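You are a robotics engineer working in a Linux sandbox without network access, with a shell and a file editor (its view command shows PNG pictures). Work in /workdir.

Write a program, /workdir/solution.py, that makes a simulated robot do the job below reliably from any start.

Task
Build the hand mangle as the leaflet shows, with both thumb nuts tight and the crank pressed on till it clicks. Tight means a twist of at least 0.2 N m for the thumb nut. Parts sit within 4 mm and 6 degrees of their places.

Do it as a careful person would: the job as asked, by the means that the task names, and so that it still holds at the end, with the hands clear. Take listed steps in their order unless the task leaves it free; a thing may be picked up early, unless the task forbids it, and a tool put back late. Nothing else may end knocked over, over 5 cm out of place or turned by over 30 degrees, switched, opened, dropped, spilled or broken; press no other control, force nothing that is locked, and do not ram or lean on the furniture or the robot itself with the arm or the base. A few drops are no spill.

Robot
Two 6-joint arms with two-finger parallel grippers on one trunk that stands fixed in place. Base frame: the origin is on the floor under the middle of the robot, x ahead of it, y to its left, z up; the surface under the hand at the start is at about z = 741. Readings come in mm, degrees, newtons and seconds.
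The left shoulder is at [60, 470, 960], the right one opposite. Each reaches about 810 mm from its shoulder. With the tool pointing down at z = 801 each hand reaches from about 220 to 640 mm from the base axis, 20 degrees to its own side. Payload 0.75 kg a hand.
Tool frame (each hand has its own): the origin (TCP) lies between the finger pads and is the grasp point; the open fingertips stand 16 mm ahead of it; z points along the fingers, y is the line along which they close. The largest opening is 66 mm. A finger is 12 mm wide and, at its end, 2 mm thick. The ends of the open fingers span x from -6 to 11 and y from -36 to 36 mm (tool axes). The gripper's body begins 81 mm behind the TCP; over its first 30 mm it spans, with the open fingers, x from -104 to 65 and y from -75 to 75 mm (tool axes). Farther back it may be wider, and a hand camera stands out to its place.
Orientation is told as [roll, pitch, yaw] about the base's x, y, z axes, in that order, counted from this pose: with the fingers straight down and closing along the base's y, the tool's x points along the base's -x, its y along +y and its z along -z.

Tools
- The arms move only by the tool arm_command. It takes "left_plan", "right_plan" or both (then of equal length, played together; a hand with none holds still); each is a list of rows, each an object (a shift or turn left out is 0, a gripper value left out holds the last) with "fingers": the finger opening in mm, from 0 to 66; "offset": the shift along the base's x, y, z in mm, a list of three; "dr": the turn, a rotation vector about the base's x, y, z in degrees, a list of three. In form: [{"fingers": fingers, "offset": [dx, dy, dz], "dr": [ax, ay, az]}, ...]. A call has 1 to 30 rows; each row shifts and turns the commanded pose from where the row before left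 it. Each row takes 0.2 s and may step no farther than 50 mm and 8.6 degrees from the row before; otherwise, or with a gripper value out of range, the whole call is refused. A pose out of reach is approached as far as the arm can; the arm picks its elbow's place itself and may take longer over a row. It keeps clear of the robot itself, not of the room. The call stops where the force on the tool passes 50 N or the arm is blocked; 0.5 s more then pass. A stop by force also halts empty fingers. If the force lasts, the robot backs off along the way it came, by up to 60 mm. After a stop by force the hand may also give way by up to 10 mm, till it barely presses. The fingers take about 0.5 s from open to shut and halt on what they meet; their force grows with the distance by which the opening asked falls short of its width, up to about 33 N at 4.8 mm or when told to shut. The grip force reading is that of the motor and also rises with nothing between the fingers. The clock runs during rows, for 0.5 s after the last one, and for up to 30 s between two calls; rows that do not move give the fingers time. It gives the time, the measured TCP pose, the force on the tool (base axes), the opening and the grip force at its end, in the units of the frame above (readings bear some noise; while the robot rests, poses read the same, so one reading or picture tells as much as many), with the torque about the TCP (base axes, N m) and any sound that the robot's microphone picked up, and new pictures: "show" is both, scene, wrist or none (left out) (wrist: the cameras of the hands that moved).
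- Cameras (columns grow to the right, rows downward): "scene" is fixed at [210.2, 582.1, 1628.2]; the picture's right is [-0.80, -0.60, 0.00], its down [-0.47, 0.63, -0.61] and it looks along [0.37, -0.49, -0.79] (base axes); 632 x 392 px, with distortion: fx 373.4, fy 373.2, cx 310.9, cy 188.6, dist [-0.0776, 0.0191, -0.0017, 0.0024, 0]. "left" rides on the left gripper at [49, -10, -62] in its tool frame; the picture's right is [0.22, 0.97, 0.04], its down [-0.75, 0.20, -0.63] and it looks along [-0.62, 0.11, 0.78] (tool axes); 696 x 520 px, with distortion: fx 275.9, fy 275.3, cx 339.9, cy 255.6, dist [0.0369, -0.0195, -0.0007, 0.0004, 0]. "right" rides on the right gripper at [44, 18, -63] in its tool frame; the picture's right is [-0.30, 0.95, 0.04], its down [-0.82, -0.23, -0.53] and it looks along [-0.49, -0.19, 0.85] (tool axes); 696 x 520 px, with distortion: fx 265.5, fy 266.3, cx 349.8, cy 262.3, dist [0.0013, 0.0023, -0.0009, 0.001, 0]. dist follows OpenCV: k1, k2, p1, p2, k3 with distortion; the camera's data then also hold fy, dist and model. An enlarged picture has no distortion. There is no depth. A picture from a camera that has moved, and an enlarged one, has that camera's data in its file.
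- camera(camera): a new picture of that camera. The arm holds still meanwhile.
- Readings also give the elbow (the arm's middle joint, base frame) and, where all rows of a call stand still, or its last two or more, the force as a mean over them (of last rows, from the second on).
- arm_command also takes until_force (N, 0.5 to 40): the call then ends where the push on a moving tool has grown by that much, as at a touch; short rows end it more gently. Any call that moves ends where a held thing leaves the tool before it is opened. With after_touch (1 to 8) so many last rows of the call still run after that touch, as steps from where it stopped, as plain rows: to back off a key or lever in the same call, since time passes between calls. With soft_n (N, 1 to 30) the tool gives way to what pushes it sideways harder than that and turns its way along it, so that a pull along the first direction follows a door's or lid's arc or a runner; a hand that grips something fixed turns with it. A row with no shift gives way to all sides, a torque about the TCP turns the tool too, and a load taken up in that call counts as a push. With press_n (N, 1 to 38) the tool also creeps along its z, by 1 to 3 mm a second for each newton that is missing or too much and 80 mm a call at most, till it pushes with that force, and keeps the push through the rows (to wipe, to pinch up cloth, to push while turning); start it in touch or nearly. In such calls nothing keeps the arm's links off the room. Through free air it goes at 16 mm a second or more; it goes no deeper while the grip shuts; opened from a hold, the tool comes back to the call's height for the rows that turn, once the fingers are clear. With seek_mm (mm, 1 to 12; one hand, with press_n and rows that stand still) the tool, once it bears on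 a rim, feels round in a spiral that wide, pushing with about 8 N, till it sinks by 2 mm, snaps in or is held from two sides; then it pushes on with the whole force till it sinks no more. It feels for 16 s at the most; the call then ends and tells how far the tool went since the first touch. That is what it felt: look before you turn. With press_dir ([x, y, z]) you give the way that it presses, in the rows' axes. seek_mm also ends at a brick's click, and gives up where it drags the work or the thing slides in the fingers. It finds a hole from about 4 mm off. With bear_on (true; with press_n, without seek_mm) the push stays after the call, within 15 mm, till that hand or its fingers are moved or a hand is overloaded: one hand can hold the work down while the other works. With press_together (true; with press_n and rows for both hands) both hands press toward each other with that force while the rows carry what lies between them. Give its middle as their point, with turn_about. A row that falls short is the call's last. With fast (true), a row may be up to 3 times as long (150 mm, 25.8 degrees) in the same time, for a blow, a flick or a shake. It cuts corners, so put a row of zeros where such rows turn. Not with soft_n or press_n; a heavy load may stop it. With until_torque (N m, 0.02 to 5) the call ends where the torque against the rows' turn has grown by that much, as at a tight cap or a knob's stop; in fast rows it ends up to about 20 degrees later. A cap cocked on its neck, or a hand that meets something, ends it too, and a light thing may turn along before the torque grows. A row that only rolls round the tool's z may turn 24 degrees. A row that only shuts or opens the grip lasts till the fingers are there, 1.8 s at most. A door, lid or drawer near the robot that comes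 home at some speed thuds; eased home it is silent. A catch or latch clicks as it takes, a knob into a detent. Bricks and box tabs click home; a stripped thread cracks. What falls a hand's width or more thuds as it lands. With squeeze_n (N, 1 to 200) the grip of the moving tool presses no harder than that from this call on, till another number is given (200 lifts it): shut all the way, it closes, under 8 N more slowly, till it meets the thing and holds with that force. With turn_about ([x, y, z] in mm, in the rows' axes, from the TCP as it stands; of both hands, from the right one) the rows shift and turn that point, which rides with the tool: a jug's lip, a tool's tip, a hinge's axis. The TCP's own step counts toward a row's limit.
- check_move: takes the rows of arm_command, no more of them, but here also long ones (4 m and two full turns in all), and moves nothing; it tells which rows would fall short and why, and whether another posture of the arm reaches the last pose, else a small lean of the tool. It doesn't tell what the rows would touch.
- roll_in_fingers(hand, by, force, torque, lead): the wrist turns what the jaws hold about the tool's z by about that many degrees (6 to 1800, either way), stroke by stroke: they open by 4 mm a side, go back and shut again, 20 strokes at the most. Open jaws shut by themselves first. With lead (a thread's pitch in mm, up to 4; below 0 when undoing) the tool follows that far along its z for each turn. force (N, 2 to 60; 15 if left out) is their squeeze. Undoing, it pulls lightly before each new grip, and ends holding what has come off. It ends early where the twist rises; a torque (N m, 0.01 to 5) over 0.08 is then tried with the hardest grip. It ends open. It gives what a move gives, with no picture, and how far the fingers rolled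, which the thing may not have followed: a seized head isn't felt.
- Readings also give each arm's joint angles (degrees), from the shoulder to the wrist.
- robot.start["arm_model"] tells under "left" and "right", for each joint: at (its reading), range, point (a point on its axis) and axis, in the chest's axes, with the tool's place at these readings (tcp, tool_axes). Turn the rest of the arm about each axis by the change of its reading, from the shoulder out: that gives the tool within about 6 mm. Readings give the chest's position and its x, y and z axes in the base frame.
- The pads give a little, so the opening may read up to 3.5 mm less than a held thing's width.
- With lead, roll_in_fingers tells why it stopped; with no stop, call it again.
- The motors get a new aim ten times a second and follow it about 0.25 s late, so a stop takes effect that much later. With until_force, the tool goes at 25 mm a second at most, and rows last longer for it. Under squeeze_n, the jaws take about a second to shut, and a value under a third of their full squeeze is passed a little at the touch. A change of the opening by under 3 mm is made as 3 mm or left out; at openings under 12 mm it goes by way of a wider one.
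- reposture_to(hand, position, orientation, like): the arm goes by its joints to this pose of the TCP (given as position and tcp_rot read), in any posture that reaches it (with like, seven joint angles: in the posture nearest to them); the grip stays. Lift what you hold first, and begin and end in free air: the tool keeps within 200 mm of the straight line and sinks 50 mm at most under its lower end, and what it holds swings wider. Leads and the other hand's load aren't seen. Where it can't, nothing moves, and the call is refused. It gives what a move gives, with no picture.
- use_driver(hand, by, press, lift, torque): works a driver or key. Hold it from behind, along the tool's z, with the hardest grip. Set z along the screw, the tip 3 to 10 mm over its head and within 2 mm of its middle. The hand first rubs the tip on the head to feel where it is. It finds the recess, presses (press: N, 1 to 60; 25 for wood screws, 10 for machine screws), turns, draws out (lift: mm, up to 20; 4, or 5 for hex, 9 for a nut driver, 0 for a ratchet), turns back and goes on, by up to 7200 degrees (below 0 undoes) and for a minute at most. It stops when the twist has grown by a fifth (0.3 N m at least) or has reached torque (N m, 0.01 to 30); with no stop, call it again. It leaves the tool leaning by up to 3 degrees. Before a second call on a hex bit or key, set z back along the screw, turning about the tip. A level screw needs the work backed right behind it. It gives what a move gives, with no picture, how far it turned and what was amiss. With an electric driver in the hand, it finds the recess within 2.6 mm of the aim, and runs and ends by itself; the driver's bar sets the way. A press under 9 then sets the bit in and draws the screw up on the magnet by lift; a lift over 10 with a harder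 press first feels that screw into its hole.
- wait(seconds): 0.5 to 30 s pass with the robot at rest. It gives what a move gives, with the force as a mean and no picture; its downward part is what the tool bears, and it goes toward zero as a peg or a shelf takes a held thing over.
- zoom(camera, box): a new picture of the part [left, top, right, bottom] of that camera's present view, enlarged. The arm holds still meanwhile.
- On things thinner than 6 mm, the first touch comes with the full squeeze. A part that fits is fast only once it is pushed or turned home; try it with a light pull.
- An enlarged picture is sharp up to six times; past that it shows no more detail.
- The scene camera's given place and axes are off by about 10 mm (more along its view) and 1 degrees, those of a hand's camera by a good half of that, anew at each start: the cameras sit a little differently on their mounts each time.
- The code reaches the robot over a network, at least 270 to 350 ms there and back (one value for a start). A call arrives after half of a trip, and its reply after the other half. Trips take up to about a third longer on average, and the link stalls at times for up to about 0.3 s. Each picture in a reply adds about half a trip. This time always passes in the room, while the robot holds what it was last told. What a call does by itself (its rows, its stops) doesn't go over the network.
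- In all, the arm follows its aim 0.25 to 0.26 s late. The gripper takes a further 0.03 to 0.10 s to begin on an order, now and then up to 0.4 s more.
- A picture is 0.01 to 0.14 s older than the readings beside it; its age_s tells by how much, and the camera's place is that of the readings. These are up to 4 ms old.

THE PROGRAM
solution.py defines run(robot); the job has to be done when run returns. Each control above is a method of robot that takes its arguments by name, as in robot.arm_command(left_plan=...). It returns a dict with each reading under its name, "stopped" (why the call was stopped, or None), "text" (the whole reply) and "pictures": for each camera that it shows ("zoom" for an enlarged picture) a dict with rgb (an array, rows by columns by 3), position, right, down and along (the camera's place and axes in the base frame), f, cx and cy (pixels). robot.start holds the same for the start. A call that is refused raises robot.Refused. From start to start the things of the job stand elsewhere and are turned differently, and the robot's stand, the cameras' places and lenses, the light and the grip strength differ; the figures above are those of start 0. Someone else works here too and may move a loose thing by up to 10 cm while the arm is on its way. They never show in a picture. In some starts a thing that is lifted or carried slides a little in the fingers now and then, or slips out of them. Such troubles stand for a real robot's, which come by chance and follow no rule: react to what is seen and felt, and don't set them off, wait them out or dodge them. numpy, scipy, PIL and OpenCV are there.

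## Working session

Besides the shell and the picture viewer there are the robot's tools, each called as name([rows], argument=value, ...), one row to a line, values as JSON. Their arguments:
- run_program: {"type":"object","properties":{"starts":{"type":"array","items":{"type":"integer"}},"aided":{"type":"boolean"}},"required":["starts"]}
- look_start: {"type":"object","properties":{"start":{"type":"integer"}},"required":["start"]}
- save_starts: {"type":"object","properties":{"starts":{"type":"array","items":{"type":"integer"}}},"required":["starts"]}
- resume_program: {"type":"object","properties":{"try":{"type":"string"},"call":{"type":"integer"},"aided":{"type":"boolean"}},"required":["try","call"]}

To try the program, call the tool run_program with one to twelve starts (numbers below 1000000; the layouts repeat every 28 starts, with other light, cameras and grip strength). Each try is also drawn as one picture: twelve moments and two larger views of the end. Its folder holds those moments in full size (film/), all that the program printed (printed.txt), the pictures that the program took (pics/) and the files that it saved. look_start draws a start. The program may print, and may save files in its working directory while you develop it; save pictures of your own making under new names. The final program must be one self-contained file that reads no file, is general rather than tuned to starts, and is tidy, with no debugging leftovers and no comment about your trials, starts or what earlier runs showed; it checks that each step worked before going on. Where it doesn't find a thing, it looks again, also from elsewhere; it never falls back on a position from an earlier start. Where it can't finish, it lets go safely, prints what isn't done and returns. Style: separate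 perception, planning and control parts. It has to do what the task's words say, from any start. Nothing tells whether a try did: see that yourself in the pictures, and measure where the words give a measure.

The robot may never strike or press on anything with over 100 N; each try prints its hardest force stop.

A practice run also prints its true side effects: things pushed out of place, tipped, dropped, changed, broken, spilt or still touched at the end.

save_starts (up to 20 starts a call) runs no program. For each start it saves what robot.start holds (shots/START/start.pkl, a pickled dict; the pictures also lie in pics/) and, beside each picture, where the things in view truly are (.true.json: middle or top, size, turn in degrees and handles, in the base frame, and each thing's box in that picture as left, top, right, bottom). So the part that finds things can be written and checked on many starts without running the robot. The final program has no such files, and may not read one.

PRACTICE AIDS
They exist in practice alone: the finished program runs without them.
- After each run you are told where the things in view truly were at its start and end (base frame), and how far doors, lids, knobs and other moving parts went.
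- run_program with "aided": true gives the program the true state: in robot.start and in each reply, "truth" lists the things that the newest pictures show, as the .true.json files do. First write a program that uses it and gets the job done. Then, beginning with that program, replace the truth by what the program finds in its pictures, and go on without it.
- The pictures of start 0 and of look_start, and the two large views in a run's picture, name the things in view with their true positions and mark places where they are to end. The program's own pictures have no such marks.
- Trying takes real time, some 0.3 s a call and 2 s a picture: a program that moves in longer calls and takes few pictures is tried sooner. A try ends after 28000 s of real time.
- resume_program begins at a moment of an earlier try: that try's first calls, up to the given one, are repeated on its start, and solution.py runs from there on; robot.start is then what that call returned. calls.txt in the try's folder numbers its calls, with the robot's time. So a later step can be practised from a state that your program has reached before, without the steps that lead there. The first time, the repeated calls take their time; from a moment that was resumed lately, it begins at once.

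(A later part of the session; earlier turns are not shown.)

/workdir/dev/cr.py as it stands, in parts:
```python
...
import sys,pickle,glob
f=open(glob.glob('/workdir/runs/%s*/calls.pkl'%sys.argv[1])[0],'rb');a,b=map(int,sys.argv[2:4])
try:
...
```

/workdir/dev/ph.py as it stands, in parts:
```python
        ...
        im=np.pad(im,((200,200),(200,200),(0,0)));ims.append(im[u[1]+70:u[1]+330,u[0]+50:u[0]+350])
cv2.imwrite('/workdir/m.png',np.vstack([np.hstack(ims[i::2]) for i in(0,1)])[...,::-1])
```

run_program(starts=[136,137,138,139,140,141,142,143,148,151,154,163])

```text
start 136: the program ran to its end; ended at 2530 s after 1166 calls; force stops 0; side effects: none; picture: runs/065_start136/film.png
truly, at the start (base frame, mm): mangle base middle [508.0, -72.0, 784.0], turned -93.0 degrees; drip pan middle [571.0, 137.0, 751.0], turned 175.0 degrees; feed shelf middle [360.0, 96.0, 743.0], turned 165.0 degrees; top bar middle [503.0, 230.0, 748.0], turned 167.0 degrees; long axle roller middle [518.0, 363.0, 763.0], turned 82.0 degrees; short axle roller middle [505.0, 289.0, 763.0], turned 81.0 degrees; square post middle [549.0, -304.0, 839.0], turned -90.0 degrees; beech bearing middle [467.0, -272.0, 758.0], turned -133.0 degrees; red bearing middle [513.0, -432.0, 764.0], turned 169.0 degrees; black bearing middle [615.0, -427.0, 747.0], turned 32.0 degrees; pressure spring middle [366.0, -429.0, 755.0], turned 94.0 degrees; thick washer middle [326.0, -403.0, 751.0], turned 83.0 degrees; square post middle [539.0, -368.0, 839.0], turned -107.0 degrees; beech bearing middle [469.0, -341.0, 758.0], turned -129.0 degrees; red bearing middle [320.0, -531.0, 761.0], turned 159.0 degrees; black bearing middle [395.0, -328.0, 753.0], turned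 173.0 degrees
truly, at the end (base frame, mm): mangle base middle [395.0, -109.0, 784.0], turned -101.0 degrees; drip pan middle [401.0, -111.0, 757.0], turned 79.0 degrees; feed shelf middle [542.0, 457.0, 743.0], turned -180.0 degrees; top bar middle [427.0, -119.0, 915.0], turned 78.0 degrees; long axle roller middle [398.0, -125.0, 813.0], turned 169.0 degrees; short axle roller middle [401.0, -112.0, 857.0], turned 169.0 degrees; square post middle [451.0, -2.0, 845.0], turned -11.0 degrees; beech bearing middle [437.0, 1.0, 797.0], turned -99.0 degrees; red bearing middle [437.0, 1.0, 835.0], turned -101.0 degrees; black bearing middle [391.0, -229.0, 869.0], turned -101.0 degrees; pressure spring middle [404.0, -234.0, 894.0], turned -112.0 degrees; thick washer middle [451.0, -5.0, 925.0], turned -21.0 degrees; square post middle [405.0, -231.0, 845.0], turned 169.0 degrees; beech bearing middle [392.0, -228.0, 797.0], turned -100.0 degrees; red bearing middle [391.0, -229.0, 835.0], turned -101.0 degrees; black bearing middle [437.0, 0.0, 869.0], turned -101.0 degrees
Trouble: the fingers are held up on their way round the thumb nut
Trouble: the thumb nut doesn't go into its place
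Trouble: the right camera doesn't show the base in its place
Trouble: stopped in row 5 (right hand): the held thing left the tool; the commanded pose is now the measured one
Trouble: the fingers close to 0 mm on the thumb nut
Trouble: the right camera doesn't show the thumb nut in its place
Trouble: the right camera doesn't show the thumb nut in its place
Trouble: the fingers are held up on their way round the thumb nut
Trouble: the right camera doesn't show the thumb nut in its place
Trouble: the right camera doesn't show the thumb nut in its place
Trouble: no hand can bring the thumb nut to its place
Trouble: no hand can bring the thumb nut to its place
Trouble: the right camera doesn't show the thumb nut in its place
Not done: a thumb nut isn't tight; a thumb nut isn't in its place; a crank isn't in its place; a feed shelf isn't in its place

start 137: the program ran to its end; ended at 2048 s after 1041 calls; force stops 0; side effects: none; picture: runs/065_start137/film.png
truly, at the start (base frame, mm): mangle base middle [528.0, 23.0, 786.0], turned -90.0 degrees; drip pan middle [365.0, 86.0, 747.0], turned -6.0 degrees; feed shelf middle [417.0, 255.0, 751.0], turned 175.0 degrees; top bar middle [530.0, 299.0, 750.0], turned 175.0 degrees; long axle roller middle [530.0, 461.0, 765.0], turned 85.0 degrees; short axle roller middle [521.0, 387.0, 765.0], turned 85.0 degrees; square post middle [599.0, -209.0, 841.0], turned -175.0 degrees; beech bearing middle [429.0, -508.0, 754.0], turned -153.0 degrees; red bearing middle [533.0, -200.0, 766.0], turned -121.0 degrees; black bearing middle [494.0, -273.0, 755.0], turned 27.0 degrees; pressure spring middle [444.0, -335.0, 757.0], turned -148.0 degrees; thick washer middle [386.0, -323.0, 753.0],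 turned 59.0 degrees; square post middle [581.0, -249.0, 841.0], turned -90.0 degrees; beech bearing middle [492.0, -382.0, 760.0], turned 66.0 degrees; red bearing middle [422.0, -179.0, 766.0], turned 79.0 degrees; black bearing middle [269.0, -349.0, 749.0], turned -12.0 degrees
truly, at the end (base frame, mm): mangle base middle [436.0, 51.0, 786.0], turned -94.0 degrees; drip pan middle [442.0, 50.0, 759.0], turned -94.0 degrees; feed shelf middle [386.0, 56.0, 829.0], turned 86.0 degrees; top bar middle [469.0, 50.0, 918.0], turned 86.0 degrees; long axle roller middle [440.0, 36.0, 815.0], turned -4.0 degrees; short axle roller middle [443.0, 51.0, 859.0], turned 176.0 degrees; beech bearing middle [446.0, -67.0, 799.0], turned -93.0 degrees; red bearing middle [447.0, -67.0, 838.0], turned -94.0 degrees; black bearing middle [464.0, 167.0, 871.0], turned -96.0 degrees; pressure spring middle [478.0, 165.0, 897.0], turned -73.0 degrees; thick washer middle [478.0, 166.0, 927.0], turned 172.0 degrees; beech bearing middle [464.0, 167.0, 799.0], turned -96.0 degrees; red bearing middle [465.0, 167.0, 838.0], turned -95.0 degrees; black bearing middle [447.0, -66.0, 871.0], turned -95.0 degrees; thumb nut middle [479.0, 166.0, 937.0], turned 179.0 degrees; thumb nut middle [461.0, -67.0, 937.0], turned 57.0 degrees
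The mangle is built.

start 138: the program ran to its end; ended at 1965 s after 1031 calls; force stops 0; side effects: none; picture: runs/065_start138/film.png
truly, at the start (base frame, mm): mangle base middle [562.0, -8.0, 779.0], turned -83.0 degrees; drip pan middle [634.0, 202.0, 747.0], turned 158.0 degrees; feed shelf middle [391.0, 81.0, 738.0], turned 30.0 degrees; top bar middle [573.0, 286.0, 744.0], turned 162.0 degrees; long axle roller middle [602.0, 425.0, 759.0], turned 78.0 degrees; short axle roller middle [584.0, 352.0, 759.0], turned 78.0 degrees; square post middle [558.0, -244.0, 834.0], turned -71.0 degrees; beech bearing middle [401.0, -77.0, 747.0], turned -34.0 degrees; red bearing middle [486.0, -280.0, 759.0], turned 89.0 degrees; black bearing middle [419.0, -410.0, 748.0], turned -109.0 degrees; pressure spring middle [401.0, -347.0, 751.0], turned -124.0 degrees; thick washer middle [357.0, -328.0, 747.0], turned 65.0 degrees; square post middle [571.0, -307.0, 834.0], turned 160.0 degrees; beech bearing middle [372.0, -498.0, 747.0], turned -111.0 degrees; red bearing middle [328.0, -61.0, 753.0], turned -103.0 degrees; black bearing middle [623.0, -366.0, 745.0], turned 110.0 degrees
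truly, at the end (base frame, mm): mangle base middle [439.0, 29.0, 779.0], turned -84.0 degrees; drip pan middle [446.0, 29.0, 753.0], turned 97.0 degrees; feed shelf middle [390.0, 23.0, 822.0], turned -83.0 degrees; top bar middle [472.0, 33.0, 911.0], turned 96.0 degrees; long axle roller middle [447.0, 18.0, 808.0], turned 6.0 degrees; short axle roller middle [446.0, 31.0, 853.0], turned 6.0 degrees; beech bearing middle [445.0, 149.0, 792.0], turned -85.0 degrees; thick washer middle [459.0, 150.0, 920.0], turned -92.0 degrees; red bearing middle [446.0, 149.0, 831.0], turned -85.0 degrees; black bearing middle [446.0, 149.0, 865.0], turned -84.0 degrees; pressure spring middle [460.0, 149.0, 890.0], turned 155.0 degrees; thick washer middle [485.0, -83.0, 920.0], turned -4.0 degrees; thumb nut middle [485.0, -83.0, 931.0], turned -162.0 degrees; thumb nut middle [459.0, 150.0, 931.0], turned 98.0 degrees; mangle crank middle [466.0, -148.0, 781.0], turned 180.0 degrees; bearing board middle [436.0, -314.0, 746.0], turned -102.0 degrees
The mangle is built.

start 139: the program ran to its end; ended at 2361 s after 1211 calls; force stops 0; side effects: none; picture: runs/065_start139/film.png
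truly, at the start (base frame, mm): mangle base middle [545.0, -98.0, 791.0], turned -101.0 degrees; drip pan middle [651.0, 95.0, 758.0], turned 172.0 degrees; feed shelf middle [421.0, 54.0, 754.0], turned -91.0 degrees; top bar middle [554.0, 175.0, 755.0], turned 169.0 degrees; long axle roller middle [614.0, 315.0, 770.0], turned 85.0 degrees; short axle roller middle [584.0, 246.0, 770.0], turned 82.0 degrees; square post middle [566.0, -352.0, 846.0], turned 71.0 degrees; beech bearing middle [496.0, -306.0, 765.0], turned -164.0 degrees; red bearing middle [457.0, -377.0, 770.0], turned -123.0 degrees; black bearing middle [445.0, -641.0, 754.0], turned -171.0 degrees; pressure spring middle [372.0, -444.0, 762.0], turned -168.0 degrees; thick washer middle [334.0, -424.0, 758.0], turned 64.0 degrees; square post middle [520.0, -415.0, 846.0], turned 60.0 degrees; beech bearing middle [303.0, -557.0, 759.0], turned -56.0 degrees; red bearing middle [381.0, -105.0, 764.0], turned -174.0 degrees; black bearing middle [323.0, -267.0, 760.0], turned 47.0 degrees
truly, at the end (base frame, mm): mangle base middle [396.0, -68.0, 791.0], turned -93.0 degrees; drip pan middle [403.0, -67.0, 764.0], turned -93.0 degrees; feed shelf middle [346.0, -64.0, 834.0], turned -93.0 degrees; top bar middle [429.0, -70.0, 923.0], turned 87.0 degrees; long axle roller middle [400.0, -83.0, 820.0], turned -3.0 degrees; short axle roller middle [403.0, -69.0, 864.0], turned -3.0 degrees; square post middle [436.0, 47.0, 852.0], turned 176.0 degrees; beech bearing middle [422.0, 48.0, 804.0], turned -95.0 degrees; red bearing middle [409.0, -186.0, 842.0], turned -93.0 degrees; black bearing middle [409.0, -186.0, 876.0], turned -93.0 degrees; pressure spring middle [436.0, 46.0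, 902.0], turned 102.0 degrees; thick washer middle [436.0, 47.0, 932.0], turned -50.0 degrees; square post middle [423.0, -186.0, 852.0], turned -3.0 degrees; beech bearing middle [408.0, -186.0, 804.0], turned -93.0 degrees; red bearing middle [423.0, 48.0, 842.0], turned -94.0 degrees; black bearing middle [423.0, 48.0, 876.0], turned -94.0 degrees
Trouble: no hand gets a useful hold of the long axle roller
Trouble: the top bar doesn't go into its place
Trouble: the top bar doesn't go into its place
Trouble: the right camera doesn't show the crank in its place
The mangle is built.

start 140: the program ran to its end; ended at 3026 s after 1497 calls; force stops 0; side effects: none; picture: runs/065_start140/film.png
truly, at the start (base frame, mm): mangle base middle [527.0, -15.0, 790.0], turned -92.0 degrees; drip pan middle [584.0, 199.0, 757.0], turned 171.0 degrees; feed shelf middle [369.0, 180.0, 754.0], turned -90.0 degrees; top bar middle [519.0, 277.0, 754.0], turned 171.0 degrees; long axle roller middle [535.0, 425.0, 769.0], turned 81.0 degrees; short axle roller middle [521.0, 352.0, 769.0], turned 81.0 degrees; square post middle [570.0, -245.0, 845.0], turned -164.0 degrees; beech bearing middle [633.0, -38.0, 758.0], turned -167.0 degrees; red bearing middle [515.0, -298.0, 770.0], turned -92.0 degrees; black bearing middle [499.0, -362.0, 759.0], turned -118.0 degrees; pressure spring middle [474.0, -404.0, 761.0], turned 17.0 degrees; thick washer middle [379.0, -339.0, 757.0], turned 88.0 degrees; square post middle [589.0, -294.0, 845.0], turned 2.0 degrees; beech bearing middle [580.0, -515.0, 758.0], turned -135.0 degrees; red bearing middle [408.0, -46.0, 764.0], turned 11.0 degrees; black bearing middle [323.0, -13.0, 753.0], turned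 -53.0 degrees
truly, at the end (base frame, mm): mangle base middle [451.0, 22.0, 790.0], turned -99.0 degrees; drip pan middle [457.0, 19.0, 763.0], turned 81.0 degrees; feed shelf middle [401.0, 28.0, 833.0], turned 81.0 degrees; top bar middle [489.0, 16.0, 922.0], turned 84.0 degrees; long axle roller middle [457.0, 7.0, 819.0], turned -7.0 degrees; short axle roller middle [460.0, 19.0, 863.0], turned 173.0 degrees; beech bearing middle [487.0, 134.0, 803.0], turned -100.0 degrees; red bearing middle [459.0, -97.0, 842.0], turned -96.0 degrees; black bearing middle [459.0, -98.0, 875.0], turned -97.0 degrees; pressure spring middle [478.0, -101.0, 901.0], turned -176.0 degrees; thick washer middle [501.0, 132.0, 931.0], turned 120.0 degrees; square post middle [627.0, -55.0, 748.0], turned 111.0 degrees; beech bearing middle [460.0, -99.0, 803.0], turned -98.0 degrees; red bearing middle [487.0, 134.0, 842.0], turned -100.0 degrees; black bearing middle [487.0, 134.0, 875.0], turned -100.0 degrees; pressure spring middle [500.0, 132.0, 901.0], turned -120.0 degrees
Trouble: the right camera doesn't show the thumb nut in its place
Trouble: the right camera doesn't show the thumb nut in its place
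Trouble: the right camera doesn't show the thumb nut in its place
Trouble: the right camera doesn't show the thumb nut in its place
Trouble: the right camera doesn't show the thumb nut in its place
Trouble: the right camera doesn't show the thumb nut in its place
Trouble: the right camera doesn't show the thumb nut in its place
Trouble: the right camera doesn't show the thumb nut in its place
Not done: a thumb nut isn't tight

start 141: the program ran to its end; ended at 3050 s after 1472 calls; force stops 0; side effects: none; picture: runs/065_start141/film.png
truly, at the start (base frame, mm): mangle base middle [594.0, 32.0, 784.0], turned -111.0 degrees; drip pan middle [681.0, 244.0, 751.0], turned -177.0 degrees; feed shelf middle [457.0, 185.0, 748.0], turned -105.0 degrees; top bar middle [605.0, 312.0, 748.0], turned -175.0 degrees; long axle roller middle [577.0, 380.0, 763.0], turned -87.0 degrees; short axle roller middle [587.0, 456.0, 763.0], turned -87.0 degrees; square post middle [673.0, -230.0, 839.0], turned 86.0 degrees; beech bearing middle [473.0, 57.0, 752.0], turned -148.0 degrees; red bearing middle [577.0, -299.0, 763.0], turned -169.0 degrees; black bearing middle [635.0, -522.0, 747.0], turned 159.0 degrees; pressure spring middle [516.0, -309.0, 755.0], turned -6.0 degrees; thick washer middle [444.0, -313.0, 751.0], turned 67.0 degrees; square post middle [659.0, -294.0, 839.0], turned 69.0 degrees; beech bearing middle [700.0, -400.0, 755.0], turned 87.0 degrees; red bearing middle [604.0, -192.0, 763.0], turned -122.0 degrees; black bearing middle [438.0, -35.0, 747.0], turned 120.0 degrees
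truly, at the end (base frame, mm): mangle base middle [470.0, 34.0, 784.0], turned -101.0 degrees; drip pan middle [475.0, 31.0, 757.0], turned 78.0 degrees; feed shelf middle [421.0, 43.0, 827.0], turned 79.0 degrees; top bar middle [502.0, 28.0, 916.0], turned 79.0 degrees; long axle roller middle [472.0, 21.0, 813.0], turned -11.0 degrees; short axle roller middle [476.0, 34.0, 857.0], turned 169.0 degrees; beech bearing middle [511.0, 146.0, 797.0], turned -104.0 degrees; red bearing middle [511.0, 146.0, 835.0], turned -104.0 degrees; black bearing middle [467.0, -84.0, 869.0], turned -105.0 degrees; pressure spring middle [480.0, -88.0, 895.0], turned 161.0 degrees; square post middle [480.0, -87.0, 845.0], turned 79.0 degrees; beech bearing middle [466.0, -85.0, 797.0], turned -101.0 degrees; red bearing middle [466.0, -85.0, 835.0], turned -101.0 degrees; black bearing middle [511.0, 146.0, 869.0], turned -104.0 degrees; pressure spring middle [525.0, 143.0, 895.0], turned -171.0 degrees; thumb nut middle [524.0, 143.0, 935.0], turned 106.0 degrees
Trouble: the left camera doesn't show the beech bearing in its place
Trouble: the fingers are held up on their way round the red bearing
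Trouble: stopped in row 7 (right hand): the held thing left the tool; the commanded pose is now the measured one
Trouble: stopped in row 5 (right hand): the held thing left the tool; the commanded pose is now the measured one
Trouble: the crank doesn't click on
Trouble: the crank doesn't click on
The mangle is built.

start 142: the program ran to its end; ended at 1935 s after 970 calls; force stops 0; side effects: none; picture: runs/065_start142/film.png
truly, at the start (base frame, mm): mangle base middle [539.0, -49.0, 789.0], turned -99.0 degrees; drip pan middle [596.0, 171.0, 757.0], turned 175.0 degrees; feed shelf middle [367.0, 31.0, 748.0], turned 154.0 degrees; top bar middle [512.0, 233.0, 754.0], turned 176.0 degrees; long axle roller middle [529.0, 393.0, 769.0], turned 85.0 degrees; short axle roller middle [521.0, 318.0, 769.0], turned 85.0 degrees; square post middle [552.0, -264.0, 844.0], turned 88.0 degrees; beech bearing middle [681.0, -395.0, 757.0], turned -162.0 degrees; red bearing middle [463.0, -319.0, 769.0], turned 58.0 degrees; black bearing middle [469.0, -234.0, 758.0], turned 104.0 degrees; pressure spring middle [360.0, -325.0, 761.0], turned 144.0 degrees; thick washer middle [366.0, -383.0, 757.0], turned -93.0 degrees; square post middle [548.0, -315.0, 844.0], turned 79.0 degrees; beech bearing middle [418.0, -577.0, 757.0], turned 28.0 degrees; red bearing middle [328.0, -127.0, 763.0], turned 148.0 degrees; black bearing middle [398.0, -110.0, 752.0], turned -167.0 degrees
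truly, at the end (base frame, mm): mangle base middle [424.0, -9.0, 789.0], turned -94.0 degrees; drip pan middle [431.0, -8.0, 763.0], turned 86.0 degrees; feed shelf middle [374.0, -6.0, 832.0], turned -94.0 degrees; top bar middle [457.0, -11.0, 921.0], turned 86.0 degrees; long axle roller middle [428.0, -23.0, 818.0], turned 176.0 degrees; short axle roller middle [430.0, -9.0, 863.0], turned -4.0 degrees; beech bearing middle [452.0, 107.0, 802.0], turned -95.0 degrees; red bearing middle [434.0, -127.0, 841.0], turned -94.0 degrees; black bearing middle [434.0, -127.0, 875.0], turned -95.0 degrees; thick washer middle [465.0, 106.0, 930.0], turned 27.0 degrees; beech bearing middle [434.0, -127.0, 802.0], turned -94.0 degrees; red bearing middle [452.0, 107.0, 841.0], turned -95.0 degrees; black bearing middle [452.0, 107.0, 875.0], turned -95.0 degrees; pressure spring middle [465.0, 106.0, 900.0], turned 25.0 degrees; thumb nut middle [466.0, 106.0, 941.0], turned 111.0 degrees; thumb nut middle [449.0, -128.0, 941.0], turned -82.0 degrees
Trouble: the drip pan doesn't sit in its place
Trouble: the right camera doesn't show the beech bearing in its place
The mangle is built.

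start 143: the program ran to its end; ended at 3384 s after 1095 calls; force stops 0; side effects: mangle mid1 is still touched; picture: runs/065_start143/film.png
truly, at the start (base frame, mm): mangle base middle [547.0, -62.0, 782.0], turned -91.0 degrees; drip pan middle [351.0, 16.0, 744.0], turned -46.0 degrees; feed shelf middle [364.0, 205.0, 747.0], turned 171.0 degrees; top bar middle [431.0, 256.0, 747.0], turned 170.0 degrees; long axle roller middle [450.0, 328.0, 762.0], turned 89.0 degrees; short axle roller middle [453.0, 403.0, 762.0], turned 89.0 degrees; square post middle [645.0, -261.0, 837.0], turned -92.0 degrees; beech bearing middle [720.0, -464.0, 754.0], turned 113.0 degrees; red bearing middle [580.0, -315.0, 762.0], turned 78.0 degrees; black bearing middle [419.0, -138.0, 745.0], turned 7.0 degrees; pressure spring middle [518.0, -392.0, 754.0], turned 43.0 degrees; thick washer middle [456.0, -414.0, 750.0], turned -82.0 degrees; square post middle [652.0, -326.0, 837.0], turned -75.0 degrees; beech bearing middle [331.0, -329.0, 750.0], turned -166.0 degrees; red bearing middle [351.0, -126.0, 756.0], turned 177.0 degrees; black bearing middle [474.0, -337.0, 751.0], turned -143.0 degrees
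truly, at the end (base frame, mm): mangle base middle [547.0, -62.0, 782.0], turned -91.0 degrees; drip pan middle [554.0, -61.0, 756.0], turned 89.0 degrees; feed shelf middle [364.0, 205.0, 747.0], turned 171.0 degrees; top bar middle [431.0, 256.0, 747.0], turned 170.0 degrees; long axle roller middle [450.0, 328.0, 762.0], turned 89.0 degrees; short axle roller middle [453.0, 403.0, 762.0], turned 89.0 degrees; square post middle [583.0, 54.0, 843.0], turned -91.0 degrees; beech bearing middle [721.0, -464.0, 754.0], turned 113.0 degrees; red bearing middle [581.0, -315.0, 762.0], turned 78.0 degrees; black bearing middle [419.0, -138.0, 745.0], turned 7.0 degrees; pressure spring middle [519.0, -391.0, 754.0], turned 43.0 degrees; thick washer middle [457.0, -413.0, 750.0], turned -82.0 degrees; square post middle [578.0, -180.0, 843.0], turned -91.0 degrees; beech bearing middle [331.0, -329.0, 750.0], turned -166.0 degrees; black bearing middle [475.0, -336.0, 751.0], turned -144.0 degrees; pressure spring middle [399.0, -299.0, 754.0], turned 24.0 degrees
Trouble: stopped in row 7 (left hand): the held thing left the tool; the commanded pose is now the measured one
Trouble: the left camera doesn't show the red bearing in its place
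Trouble: the left camera doesn't show the red bearing in its place
Trouble: the left camera doesn't show the red bearing in its place
Trouble: the left camera doesn't show the red bearing in its place
Trouble: the left camera doesn't show the red bearing in its place
solution.py:2197: RuntimeWarning: Mean of empty slice.
  if ((heights <= heights[0]) & (heights > 0))[:, heights[0] > 0].mean() >= (1 if press else 0.93):
  ret = ret.dtype.type(ret / rcount)
Trouble: no hand can bring the beech bearing to its place
Trouble: no hand can bring the beech bearing to its place
Trouble: no hand can bring the beech bearing to its place
Trouble: no hand can bring the beech bearing to its place
Trouble: no hand can bring the beech bearing to its place
Trouble: no hand can bring the beech bearing to its place
Trouble: no hand can bring the beech bearing to its place
Trouble: no hand can bring the beech bearing to its place
Trouble: no hand can bring the beech bearing to its place
Trouble: no hand can bring the beech bearing to its place
Trouble: no hand can bring the beech bearing to its place
Trouble: no hand can bring the beech bearing to its place
Not done: a beech bearing isn't in its place; a beech bearing isn't in its place; a long axle roller isn't in its place; a red bearing isn't in its place; a red bearing isn't in its place; a short axle roller isn't in its place; a black bearing isn't in its place; a black bearing isn't in its place; a pressure spring isn't in its place; a pressure spring isn't in its place; a top bar isn't in its place; a washer isn't in its place; a washer isn't in its place; a thumb nut isn't in its place; a thumb nut isn't in its place; a crank isn't in its place; a feed shelf isn't in its place

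start 148: the program ran to its end; ended at 2044 s after 1072 calls; force stops 0; side effects: none; picture: runs/065_start148/film.png
truly, at the start (base frame, mm): mangle base middle [482.0, -149.0, 779.0], turned -108.0 degrees; drip pan middle [589.0, 72.0, 747.0], turned 170.0 degrees; feed shelf middle [396.0, 74.0, 744.0], turned -45.0 degrees; top bar middle [517.0, 152.0, 744.0], turned 173.0 degrees; long axle roller middle [557.0, 296.0, 759.0], turned 80.0 degrees; short axle roller middle [543.0, 222.0, 759.0], turned 80.0 degrees; square post middle [552.0, -390.0, 834.0], turned 70.0 degrees; beech bearing middle [455.0, -344.0, 753.0], turned 96.0 degrees; red bearing middle [434.0, -420.0, 759.0], turned -112.0 degrees; black bearing middle [214.0, -464.0, 748.0], turned 158.0 degrees; pressure spring middle [348.0, -483.0, 751.0], turned -5.0 degrees; thick washer middle [314.0, -442.0, 747.0], turned -116.0 degrees; square post middle [529.0, -451.0, 834.0], turned 70.0 degrees; beech bearing middle [522.0, -612.0, 751.0], turned 132.0 degrees; red bearing middle [606.0, -148.0, 753.0], turned -36.0 degrees; black bearing middle [322.0, -609.0, 742.0], turned 159.0 degrees
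truly, at the end (base frame, mm): mangle base middle [371.0, -93.0, 779.0], turned -96.0 degrees; drip pan middle [376.0, -92.0, 753.0], turned 84.0 degrees; feed shelf middle [321.0, -87.0, 822.0], turned 84.0 degrees; top bar middle [403.0, -98.0, 911.0], turned 84.0 degrees; long axle roller middle [373.0, -107.0, 808.0], turned 173.0 degrees; short axle roller middle [377.0, -94.0, 853.0], turned -6.0 degrees; beech bearing middle [402.0, 21.0, 792.0], turned -98.0 degrees; red bearing middle [403.0, 21.0, 831.0], turned -98.0 degrees; black bearing middle [403.0, 21.0, 865.0], turned -98.0 degrees; pressure spring middle [391.0, -214.0, 890.0], turned -111.0 degrees; thick washer middle [416.0, 20.0, 920.0], turned 136.0 degrees; square post middle [391.0, -213.0, 841.0], turned -6.0 degrees; beech bearing middle [376.0, -212.0, 792.0], turned -96.0 degrees; red bearing middle [377.0, -212.0, 831.0], turned -97.0 degrees; black bearing middle [377.0, -211.0, 865.0], turned -99.0 degrees; pressure spring middle [417.0, 18.0, 890.0], turned -3.0 degrees
Trouble: stopped in row 13 (left hand): the held thing left the tool; the commanded pose is now the measured one
Trouble: the red bearing has moved in the fingers
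Trouble: the right camera doesn't show the crank in its place
The mangle is built.

start 151: the program ran to its end; ended at 2948 s after 1122 calls; force stops 0; side effects: none; picture: runs/065_start151/film.png
truly, at the start (base frame, mm): mangle base middle [584.0, -58.0, 789.0], turned -107.0 degrees; drip pan middle [630.0, 167.0, 756.0], turned 176.0 degrees; feed shelf middle [385.0, 25.0, 748.0], turned 59.0 degrees; top bar middle [542.0, 234.0, 753.0], turned 180.0 degrees; long axle roller middle [560.0, 388.0, 768.0], turned 86.0 degrees; short axle roller middle [553.0, 313.0, 768.0], turned 86.0 degrees; square post middle [614.0, -265.0, 844.0], turned 5.0 degrees; beech bearing middle [521.0, -276.0, 763.0], turned 94.0 degrees; red bearing middle [349.0, -387.0, 769.0], turned -172.0 degrees; black bearing middle [528.0, -602.0, 752.0], turned -75.0 degrees; pressure spring middle [485.0, -379.0, 760.0], turned -63.0 degrees; thick washer middle [417.0, -406.0, 756.0], turned -77.0 degrees; square post middle [591.0, -333.0, 844.0], turned -87.0 degrees; beech bearing middle [527.0, -333.0, 763.0], turned -91.0 degrees; red bearing middle [460.0, -237.0, 768.0], turned -174.0 degrees; black bearing middle [754.0, -448.0, 752.0], turned -119.0 degrees
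truly, at the end (base frame, mm): mangle base middle [438.0, -20.0, 789.0], turned -90.0 degrees; drip pan middle [444.0, -21.0, 762.0], turned 91.0 degrees; feed shelf middle [484.0, 481.0, 748.0], turned 1.0 degrees; top bar middle [542.0, 234.0, 753.0], turned 180.0 degrees; long axle roller middle [444.0, -33.0, 818.0], turned -179.0 degrees; short axle roller middle [443.0, -19.0, 863.0], turned 0.0 degrees; square post middle [471.0, 97.0, 850.0], turned 91.0 degrees; beech bearing middle [458.0, -136.0, 802.0], turned -90.0 degrees; red bearing middle [458.0, -135.0, 841.0], turned -90.0 degrees; black bearing middle [528.0, -602.0, 752.0], turned -75.0 degrees; pressure spring middle [486.0, -379.0, 760.0], turned -63.0 degrees; thick washer middle [417.0, -406.0, 756.0], turned -77.0 degrees; square post middle [472.0, -135.0, 850.0], turned 0.0 degrees; beech bearing middle [457.0, 97.0, 802.0], turned -89.0 degrees; red bearing middle [456.0, 98.0, 841.0], turned -90.0 degrees; black bearing middle [178.0, -50.0, 61.0], turned -48.0 degrees
Trouble: stopped in row 5 (right hand): the held thing left the tool; the commanded pose is now the measured one
Trouble: stopped in row 4 (right hand): the held thing left the tool; the commanded pose is now the measured one
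Trouble: stopped in row 5 (right hand): the held thing left the tool; the commanded pose is now the measured one
Trouble: stopped in row 5 (left hand): the held thing left the tool; the commanded pose is now the measured one
Trouble: the left camera doesn't show the black bearing in its place
Trouble: the left camera doesn't show the black bearing in its place
Trouble: the left camera doesn't show the black bearing in its place
Trouble: the fingers close to 0 mm on the black bearing
Trouble: the left camera doesn't show the black bearing in its place
Trouble: the left camera doesn't show the black bearing in its place
Trouble: the left camera doesn't show the black bearing in its place
Trouble: the left camera doesn't show the black bearing in its place
Trouble: the left camera doesn't show the black bearing in its place
Trouble: the fingers close to 0 mm on the black bearing
Not done: a black bearing isn't in its place; a black bearing isn't in its place; a pressure spring isn't in its place; a pressure spring isn't in its place; a top bar isn't in its place; a washer isn't in its place; a washer isn't in its place; a thumb nut isn't in its place; a thumb nut isn't in its place; a crank isn't in its place; a feed shelf isn't in its place

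start 154: the program ran to its end; ended at 2384 s after 1233 calls; force stops 3, the hardest at 54 N; side effects: none; picture: runs/065_start154/film.png
truly, at the start (base frame, mm): mangle base middle [566.0, 18.0, 798.0], turned -107.0 degrees; drip pan middle [679.0, 225.0, 766.0], turned 172.0 degrees; feed shelf middle [439.0, 192.0, 760.0], turned 118.0 degrees; top bar middle [598.0, 301.0, 763.0], turned 170.0 degrees; long axle roller middle [649.0, 452.0, 778.0], turned 75.0 degrees; short axle roller middle [627.0, 381.0, 778.0], turned 75.0 degrees; square post middle [578.0, -189.0, 853.0], turned 91.0 degrees; beech bearing middle [447.0, -485.0, 766.0], turned 113.0 degrees; red bearing middle [500.0, -271.0, 778.0], turned 105.0 degrees; black bearing middle [295.0, -471.0, 761.0], turned 84.0 degrees; pressure spring middle [419.0, -298.0, 770.0], turned -167.0 degrees; thick washer middle [374.0, -282.0, 766.0], turned -85.0 degrees; square post middle [588.0, -262.0, 853.0], turned -4.0 degrees; beech bearing middle [210.0, -395.0, 766.0], turned -15.0 degrees; red bearing middle [343.0, -124.0, 778.0], turned 158.0 degrees; black bearing middle [451.0, -233.0, 767.0], turned -87.0 degrees
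truly, at the end (base frame, mm): mangle base middle [476.0, 45.0, 798.0], turned -110.0 degrees; drip pan middle [481.0, 43.0, 772.0], turned -110.0 degrees; feed shelf middle [429.0, 63.0, 841.0], turned 70.0 degrees; top bar middle [508.0, 36.0, 930.0], turned 70.0 degrees; long axle roller middle [475.0, 31.0, 827.0], turned 160.0 degrees; short axle roller middle [482.0, 45.0, 872.0], turned -20.0 degrees; beech bearing middle [454.0, -71.0, 811.0], turned -110.0 degrees; red bearing middle [455.0, -70.0, 850.0], turned -110.0 degrees; black bearing middle [455.0, -70.0, 884.0], turned -112.0 degrees; pressure spring middle [469.0, -75.0, 909.0], turned -135.0 degrees; thick washer middle [547.0, 145.0, 939.0], turned 177.0 degrees; beech bearing middle [534.0, 150.0, 811.0], turned -113.0 degrees; red bearing middle [534.0, 150.0, 850.0], turned -113.0 degrees; black bearing middle [534.0, 150.0, 884.0], turned -112.0 degrees; pressure spring middle [547.0, 144.0, 909.0], turned -21.0 degrees; thumb nut middle [547.0, 145.0, 950.0], turned 29.0 degrees
Trouble: stopped in row 4 (right hand): the force on the tool passed its limit at 50 N (the readings are from after the stop); the commanded pose is now the measured one
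Trouble: stopped in row 4 (right hand): the force on the tool passed its limit at 50 N (the readings are from after the stop); the commanded pose is now the measured one
Trouble: the left camera doesn't show the washer in its place
Trouble: stopped in row 1 (left hand): the force on the tool passed its limit at 54 N (the readings are from after the stop); the commanded pose is now the measured one
Not done: a drip pan isn't in its place

start 163: the program ran to its end; ended at 2402 s after 1239 calls; force stops 0; side effects: none; picture: runs/065_start163/film.png
truly, at the start (base frame, mm): mangle base middle [528.0, -144.0, 782.0], turned -94.0 degrees; drip pan middle [625.0, 68.0, 750.0], turned 178.0 degrees; feed shelf middle [445.0, 62.0, 747.0], turned 178.0 degrees; top bar middle [530.0, 147.0, 747.0], turned -176.0 degrees; long axle roller middle [546.0, 285.0, 762.0], turned 88.0 degrees; short axle roller middle [542.0, 210.0, 762.0], turned 88.0 degrees; square post middle [592.0, -423.0, 837.0], turned -121.0 degrees; beech bearing middle [291.0, -545.0, 756.0], turned 12.0 degrees; red bearing middle [485.0, -433.0, 762.0], turned -140.0 degrees; black bearing middle [623.0, -240.0, 745.0], turned 4.0 degrees; pressure spring middle [422.0, -465.0, 754.0], turned 141.0 degrees; thick washer middle [354.0, -464.0, 750.0], turned 78.0 degrees; square post middle [567.0, -483.0, 837.0], turned 67.0 degrees; beech bearing middle [466.0, -613.0, 756.0], turned 110.0 degrees; red bearing middle [356.0, -76.0, 756.0], turned 161.0 degrees; black bearing middle [359.0, -213.0, 745.0], turned 47.0 degrees
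truly, at the end (base frame, mm): mangle base middle [375.0, -125.0, 782.0], turned -96.0 degrees; drip pan middle [380.0, -127.0, 756.0], turned 83.0 degrees; feed shelf middle [325.0, -120.0, 825.0], turned 84.0 degrees; top bar middle [408.0, -129.0, 914.0], turned 84.0 degrees; long axle roller middle [379.0, -138.0, 812.0], turned -6.0 degrees; short axle roller middle [381.0, -125.0, 856.0], turned -6.0 degrees; beech bearing middle [406.0, -11.0, 795.0], turned -97.0 degrees; red bearing middle [382.0, -244.0, 834.0], turned -96.0 degrees; black bearing middle [406.0, -11.0, 868.0], turned -97.0 degrees; pressure spring middle [396.0, -246.0, 893.0], turned -92.0 degrees; thick washer middle [419.0, -12.0, 923.0], turned 126.0 degrees; square post middle [396.0, -245.0, 844.0], turned 174.0 degrees; beech bearing middle [382.0, -244.0, 795.0], turned -96.0 degrees; red bearing middle [406.0, -11.0, 834.0], turned -96.0 degrees; black bearing middle [382.0, -243.0, 868.0], turned -99.0 degrees; pressure spring middle [420.0, -13.0, 893.0], turned -66.0 degrees
Trouble: the top bar has moved in the fingers
Trouble: no hand gets a useful hold of the top bar
Trouble: the thumb nut doesn't go into its place
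Trouble: the thumb nut doesn't go into its place
The mangle is built.
```

```bash
cd /workdir; cp solution.py solution_065.py; cat > dev/mont2.py <<'E'
"mont2.py run width ranges[:step]: a sheet of a clean run's pictures"
import sys,glob,cv2,numpy as np
d=glob.glob('/workdir/runs/%s*'%sys.argv[1])[0];ims=[]
w=int(sys.argv[2]);cols=1400//w
P=sorted((int(f.split('/')[-1].split('_')[0]),f) for f in glob.glob(d+'/pics/*.png'))
for n in sys.argv[3:]:
    n,_,st=n.partition(':');a,b=int(n.split('-')[0]),int(n.split('-')[-1])
    for k,f in [p for p in P if a<=p[0]<=b][::int(st or 1)]:
        im=cv2.resize(cv2.imread(f),(w,w*3//4),interpolation=cv2.INTER_AREA);cv2.putText(im,f.split('/')[-1].replace('_','')[:len(str(k).zfill(3))+1],(3,14),0,.5,(0,255,255),1);ims.append(im)
while len(ims)%cols: ims.append(ims[0]*0)
cv2.imwrite('/workdir/m.png',np.vstack([np.hstack(ims[i:i+cols]) for i in range(0,len(ims),cols)]))
E
ls runs/065_start140/pics | grep png | sort -n | tail -1; ls runs/065_start140/pics | grep -c png; python dev/mont2.py 065_start140 200 150-1300:9
```

```text
1567_left.png
526
```

View /workdir/m.png

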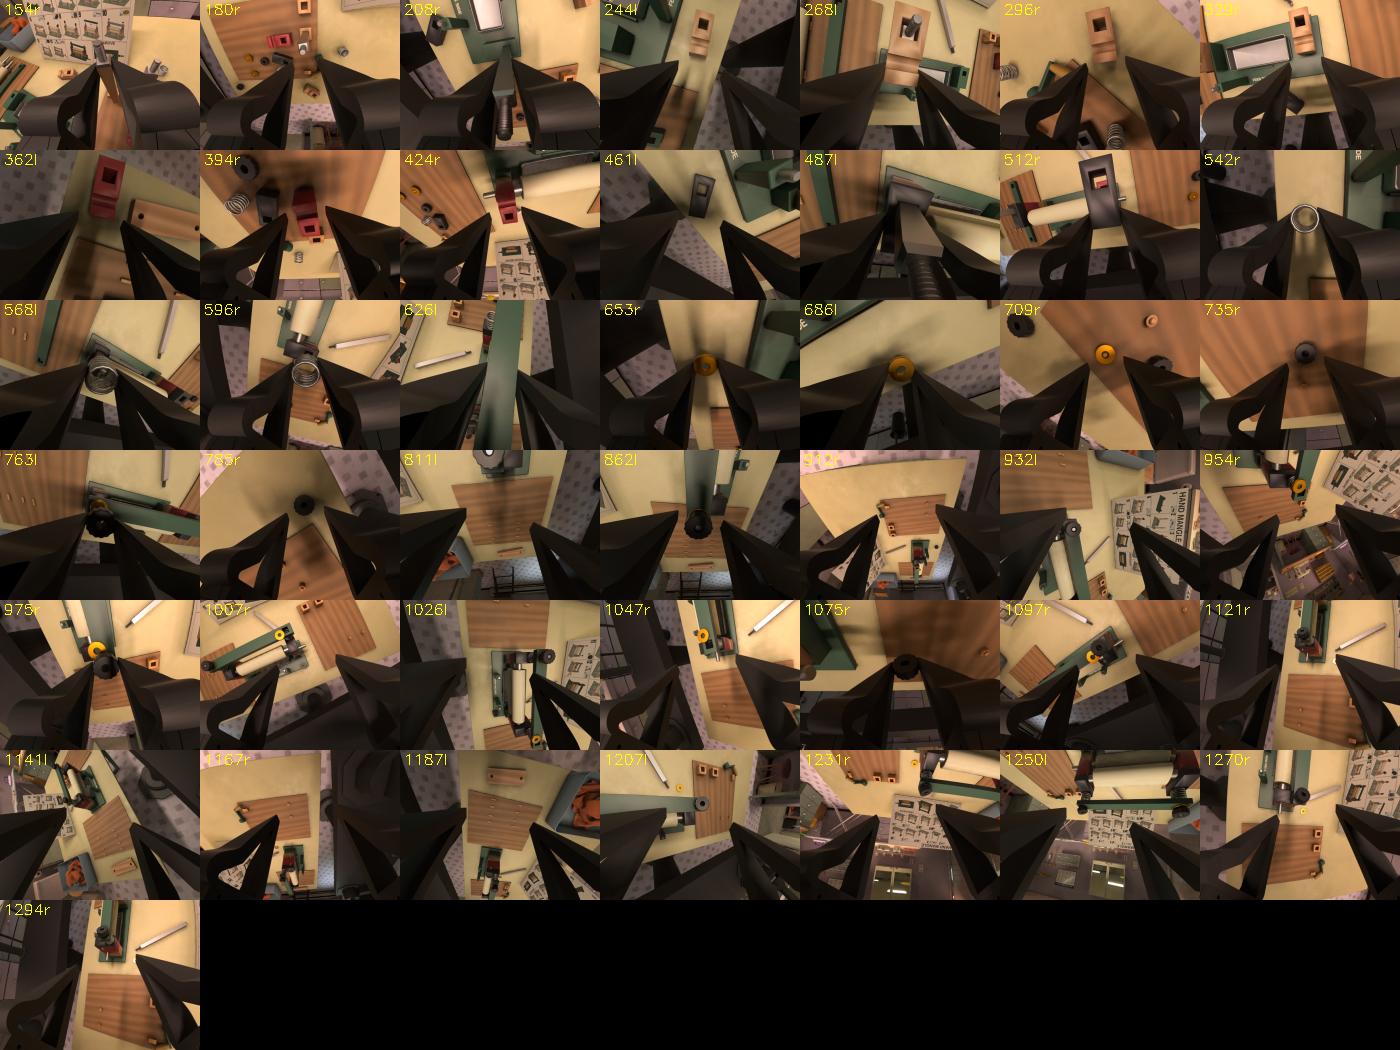

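```bash
cd /workdir; python dev/mont2.py 065_start140 345 203-243
```

```text
(no output)
```

View /workdir/m.png

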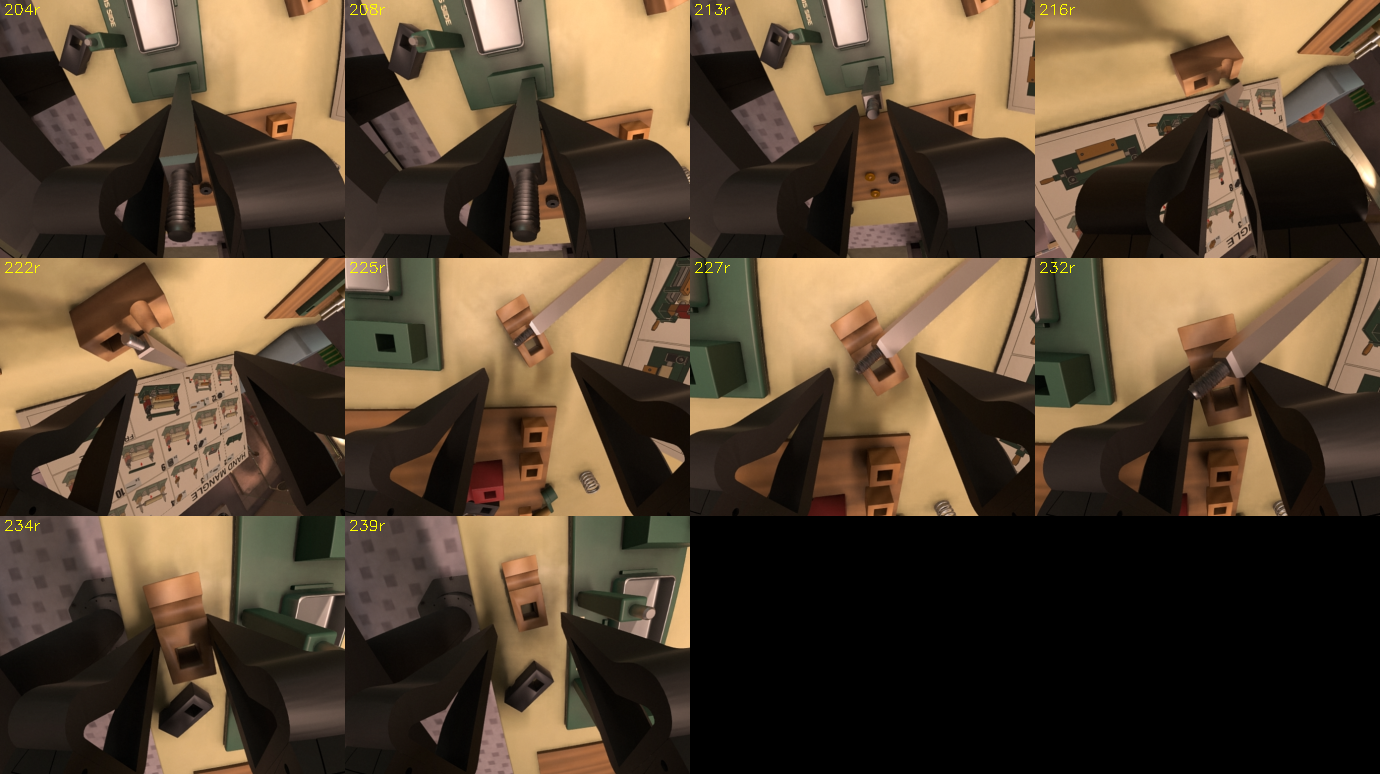

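```bash
cd /workdir; python dev/mont2.py 065_start143 280 36-62 84-125
```

```text
(no output)
```

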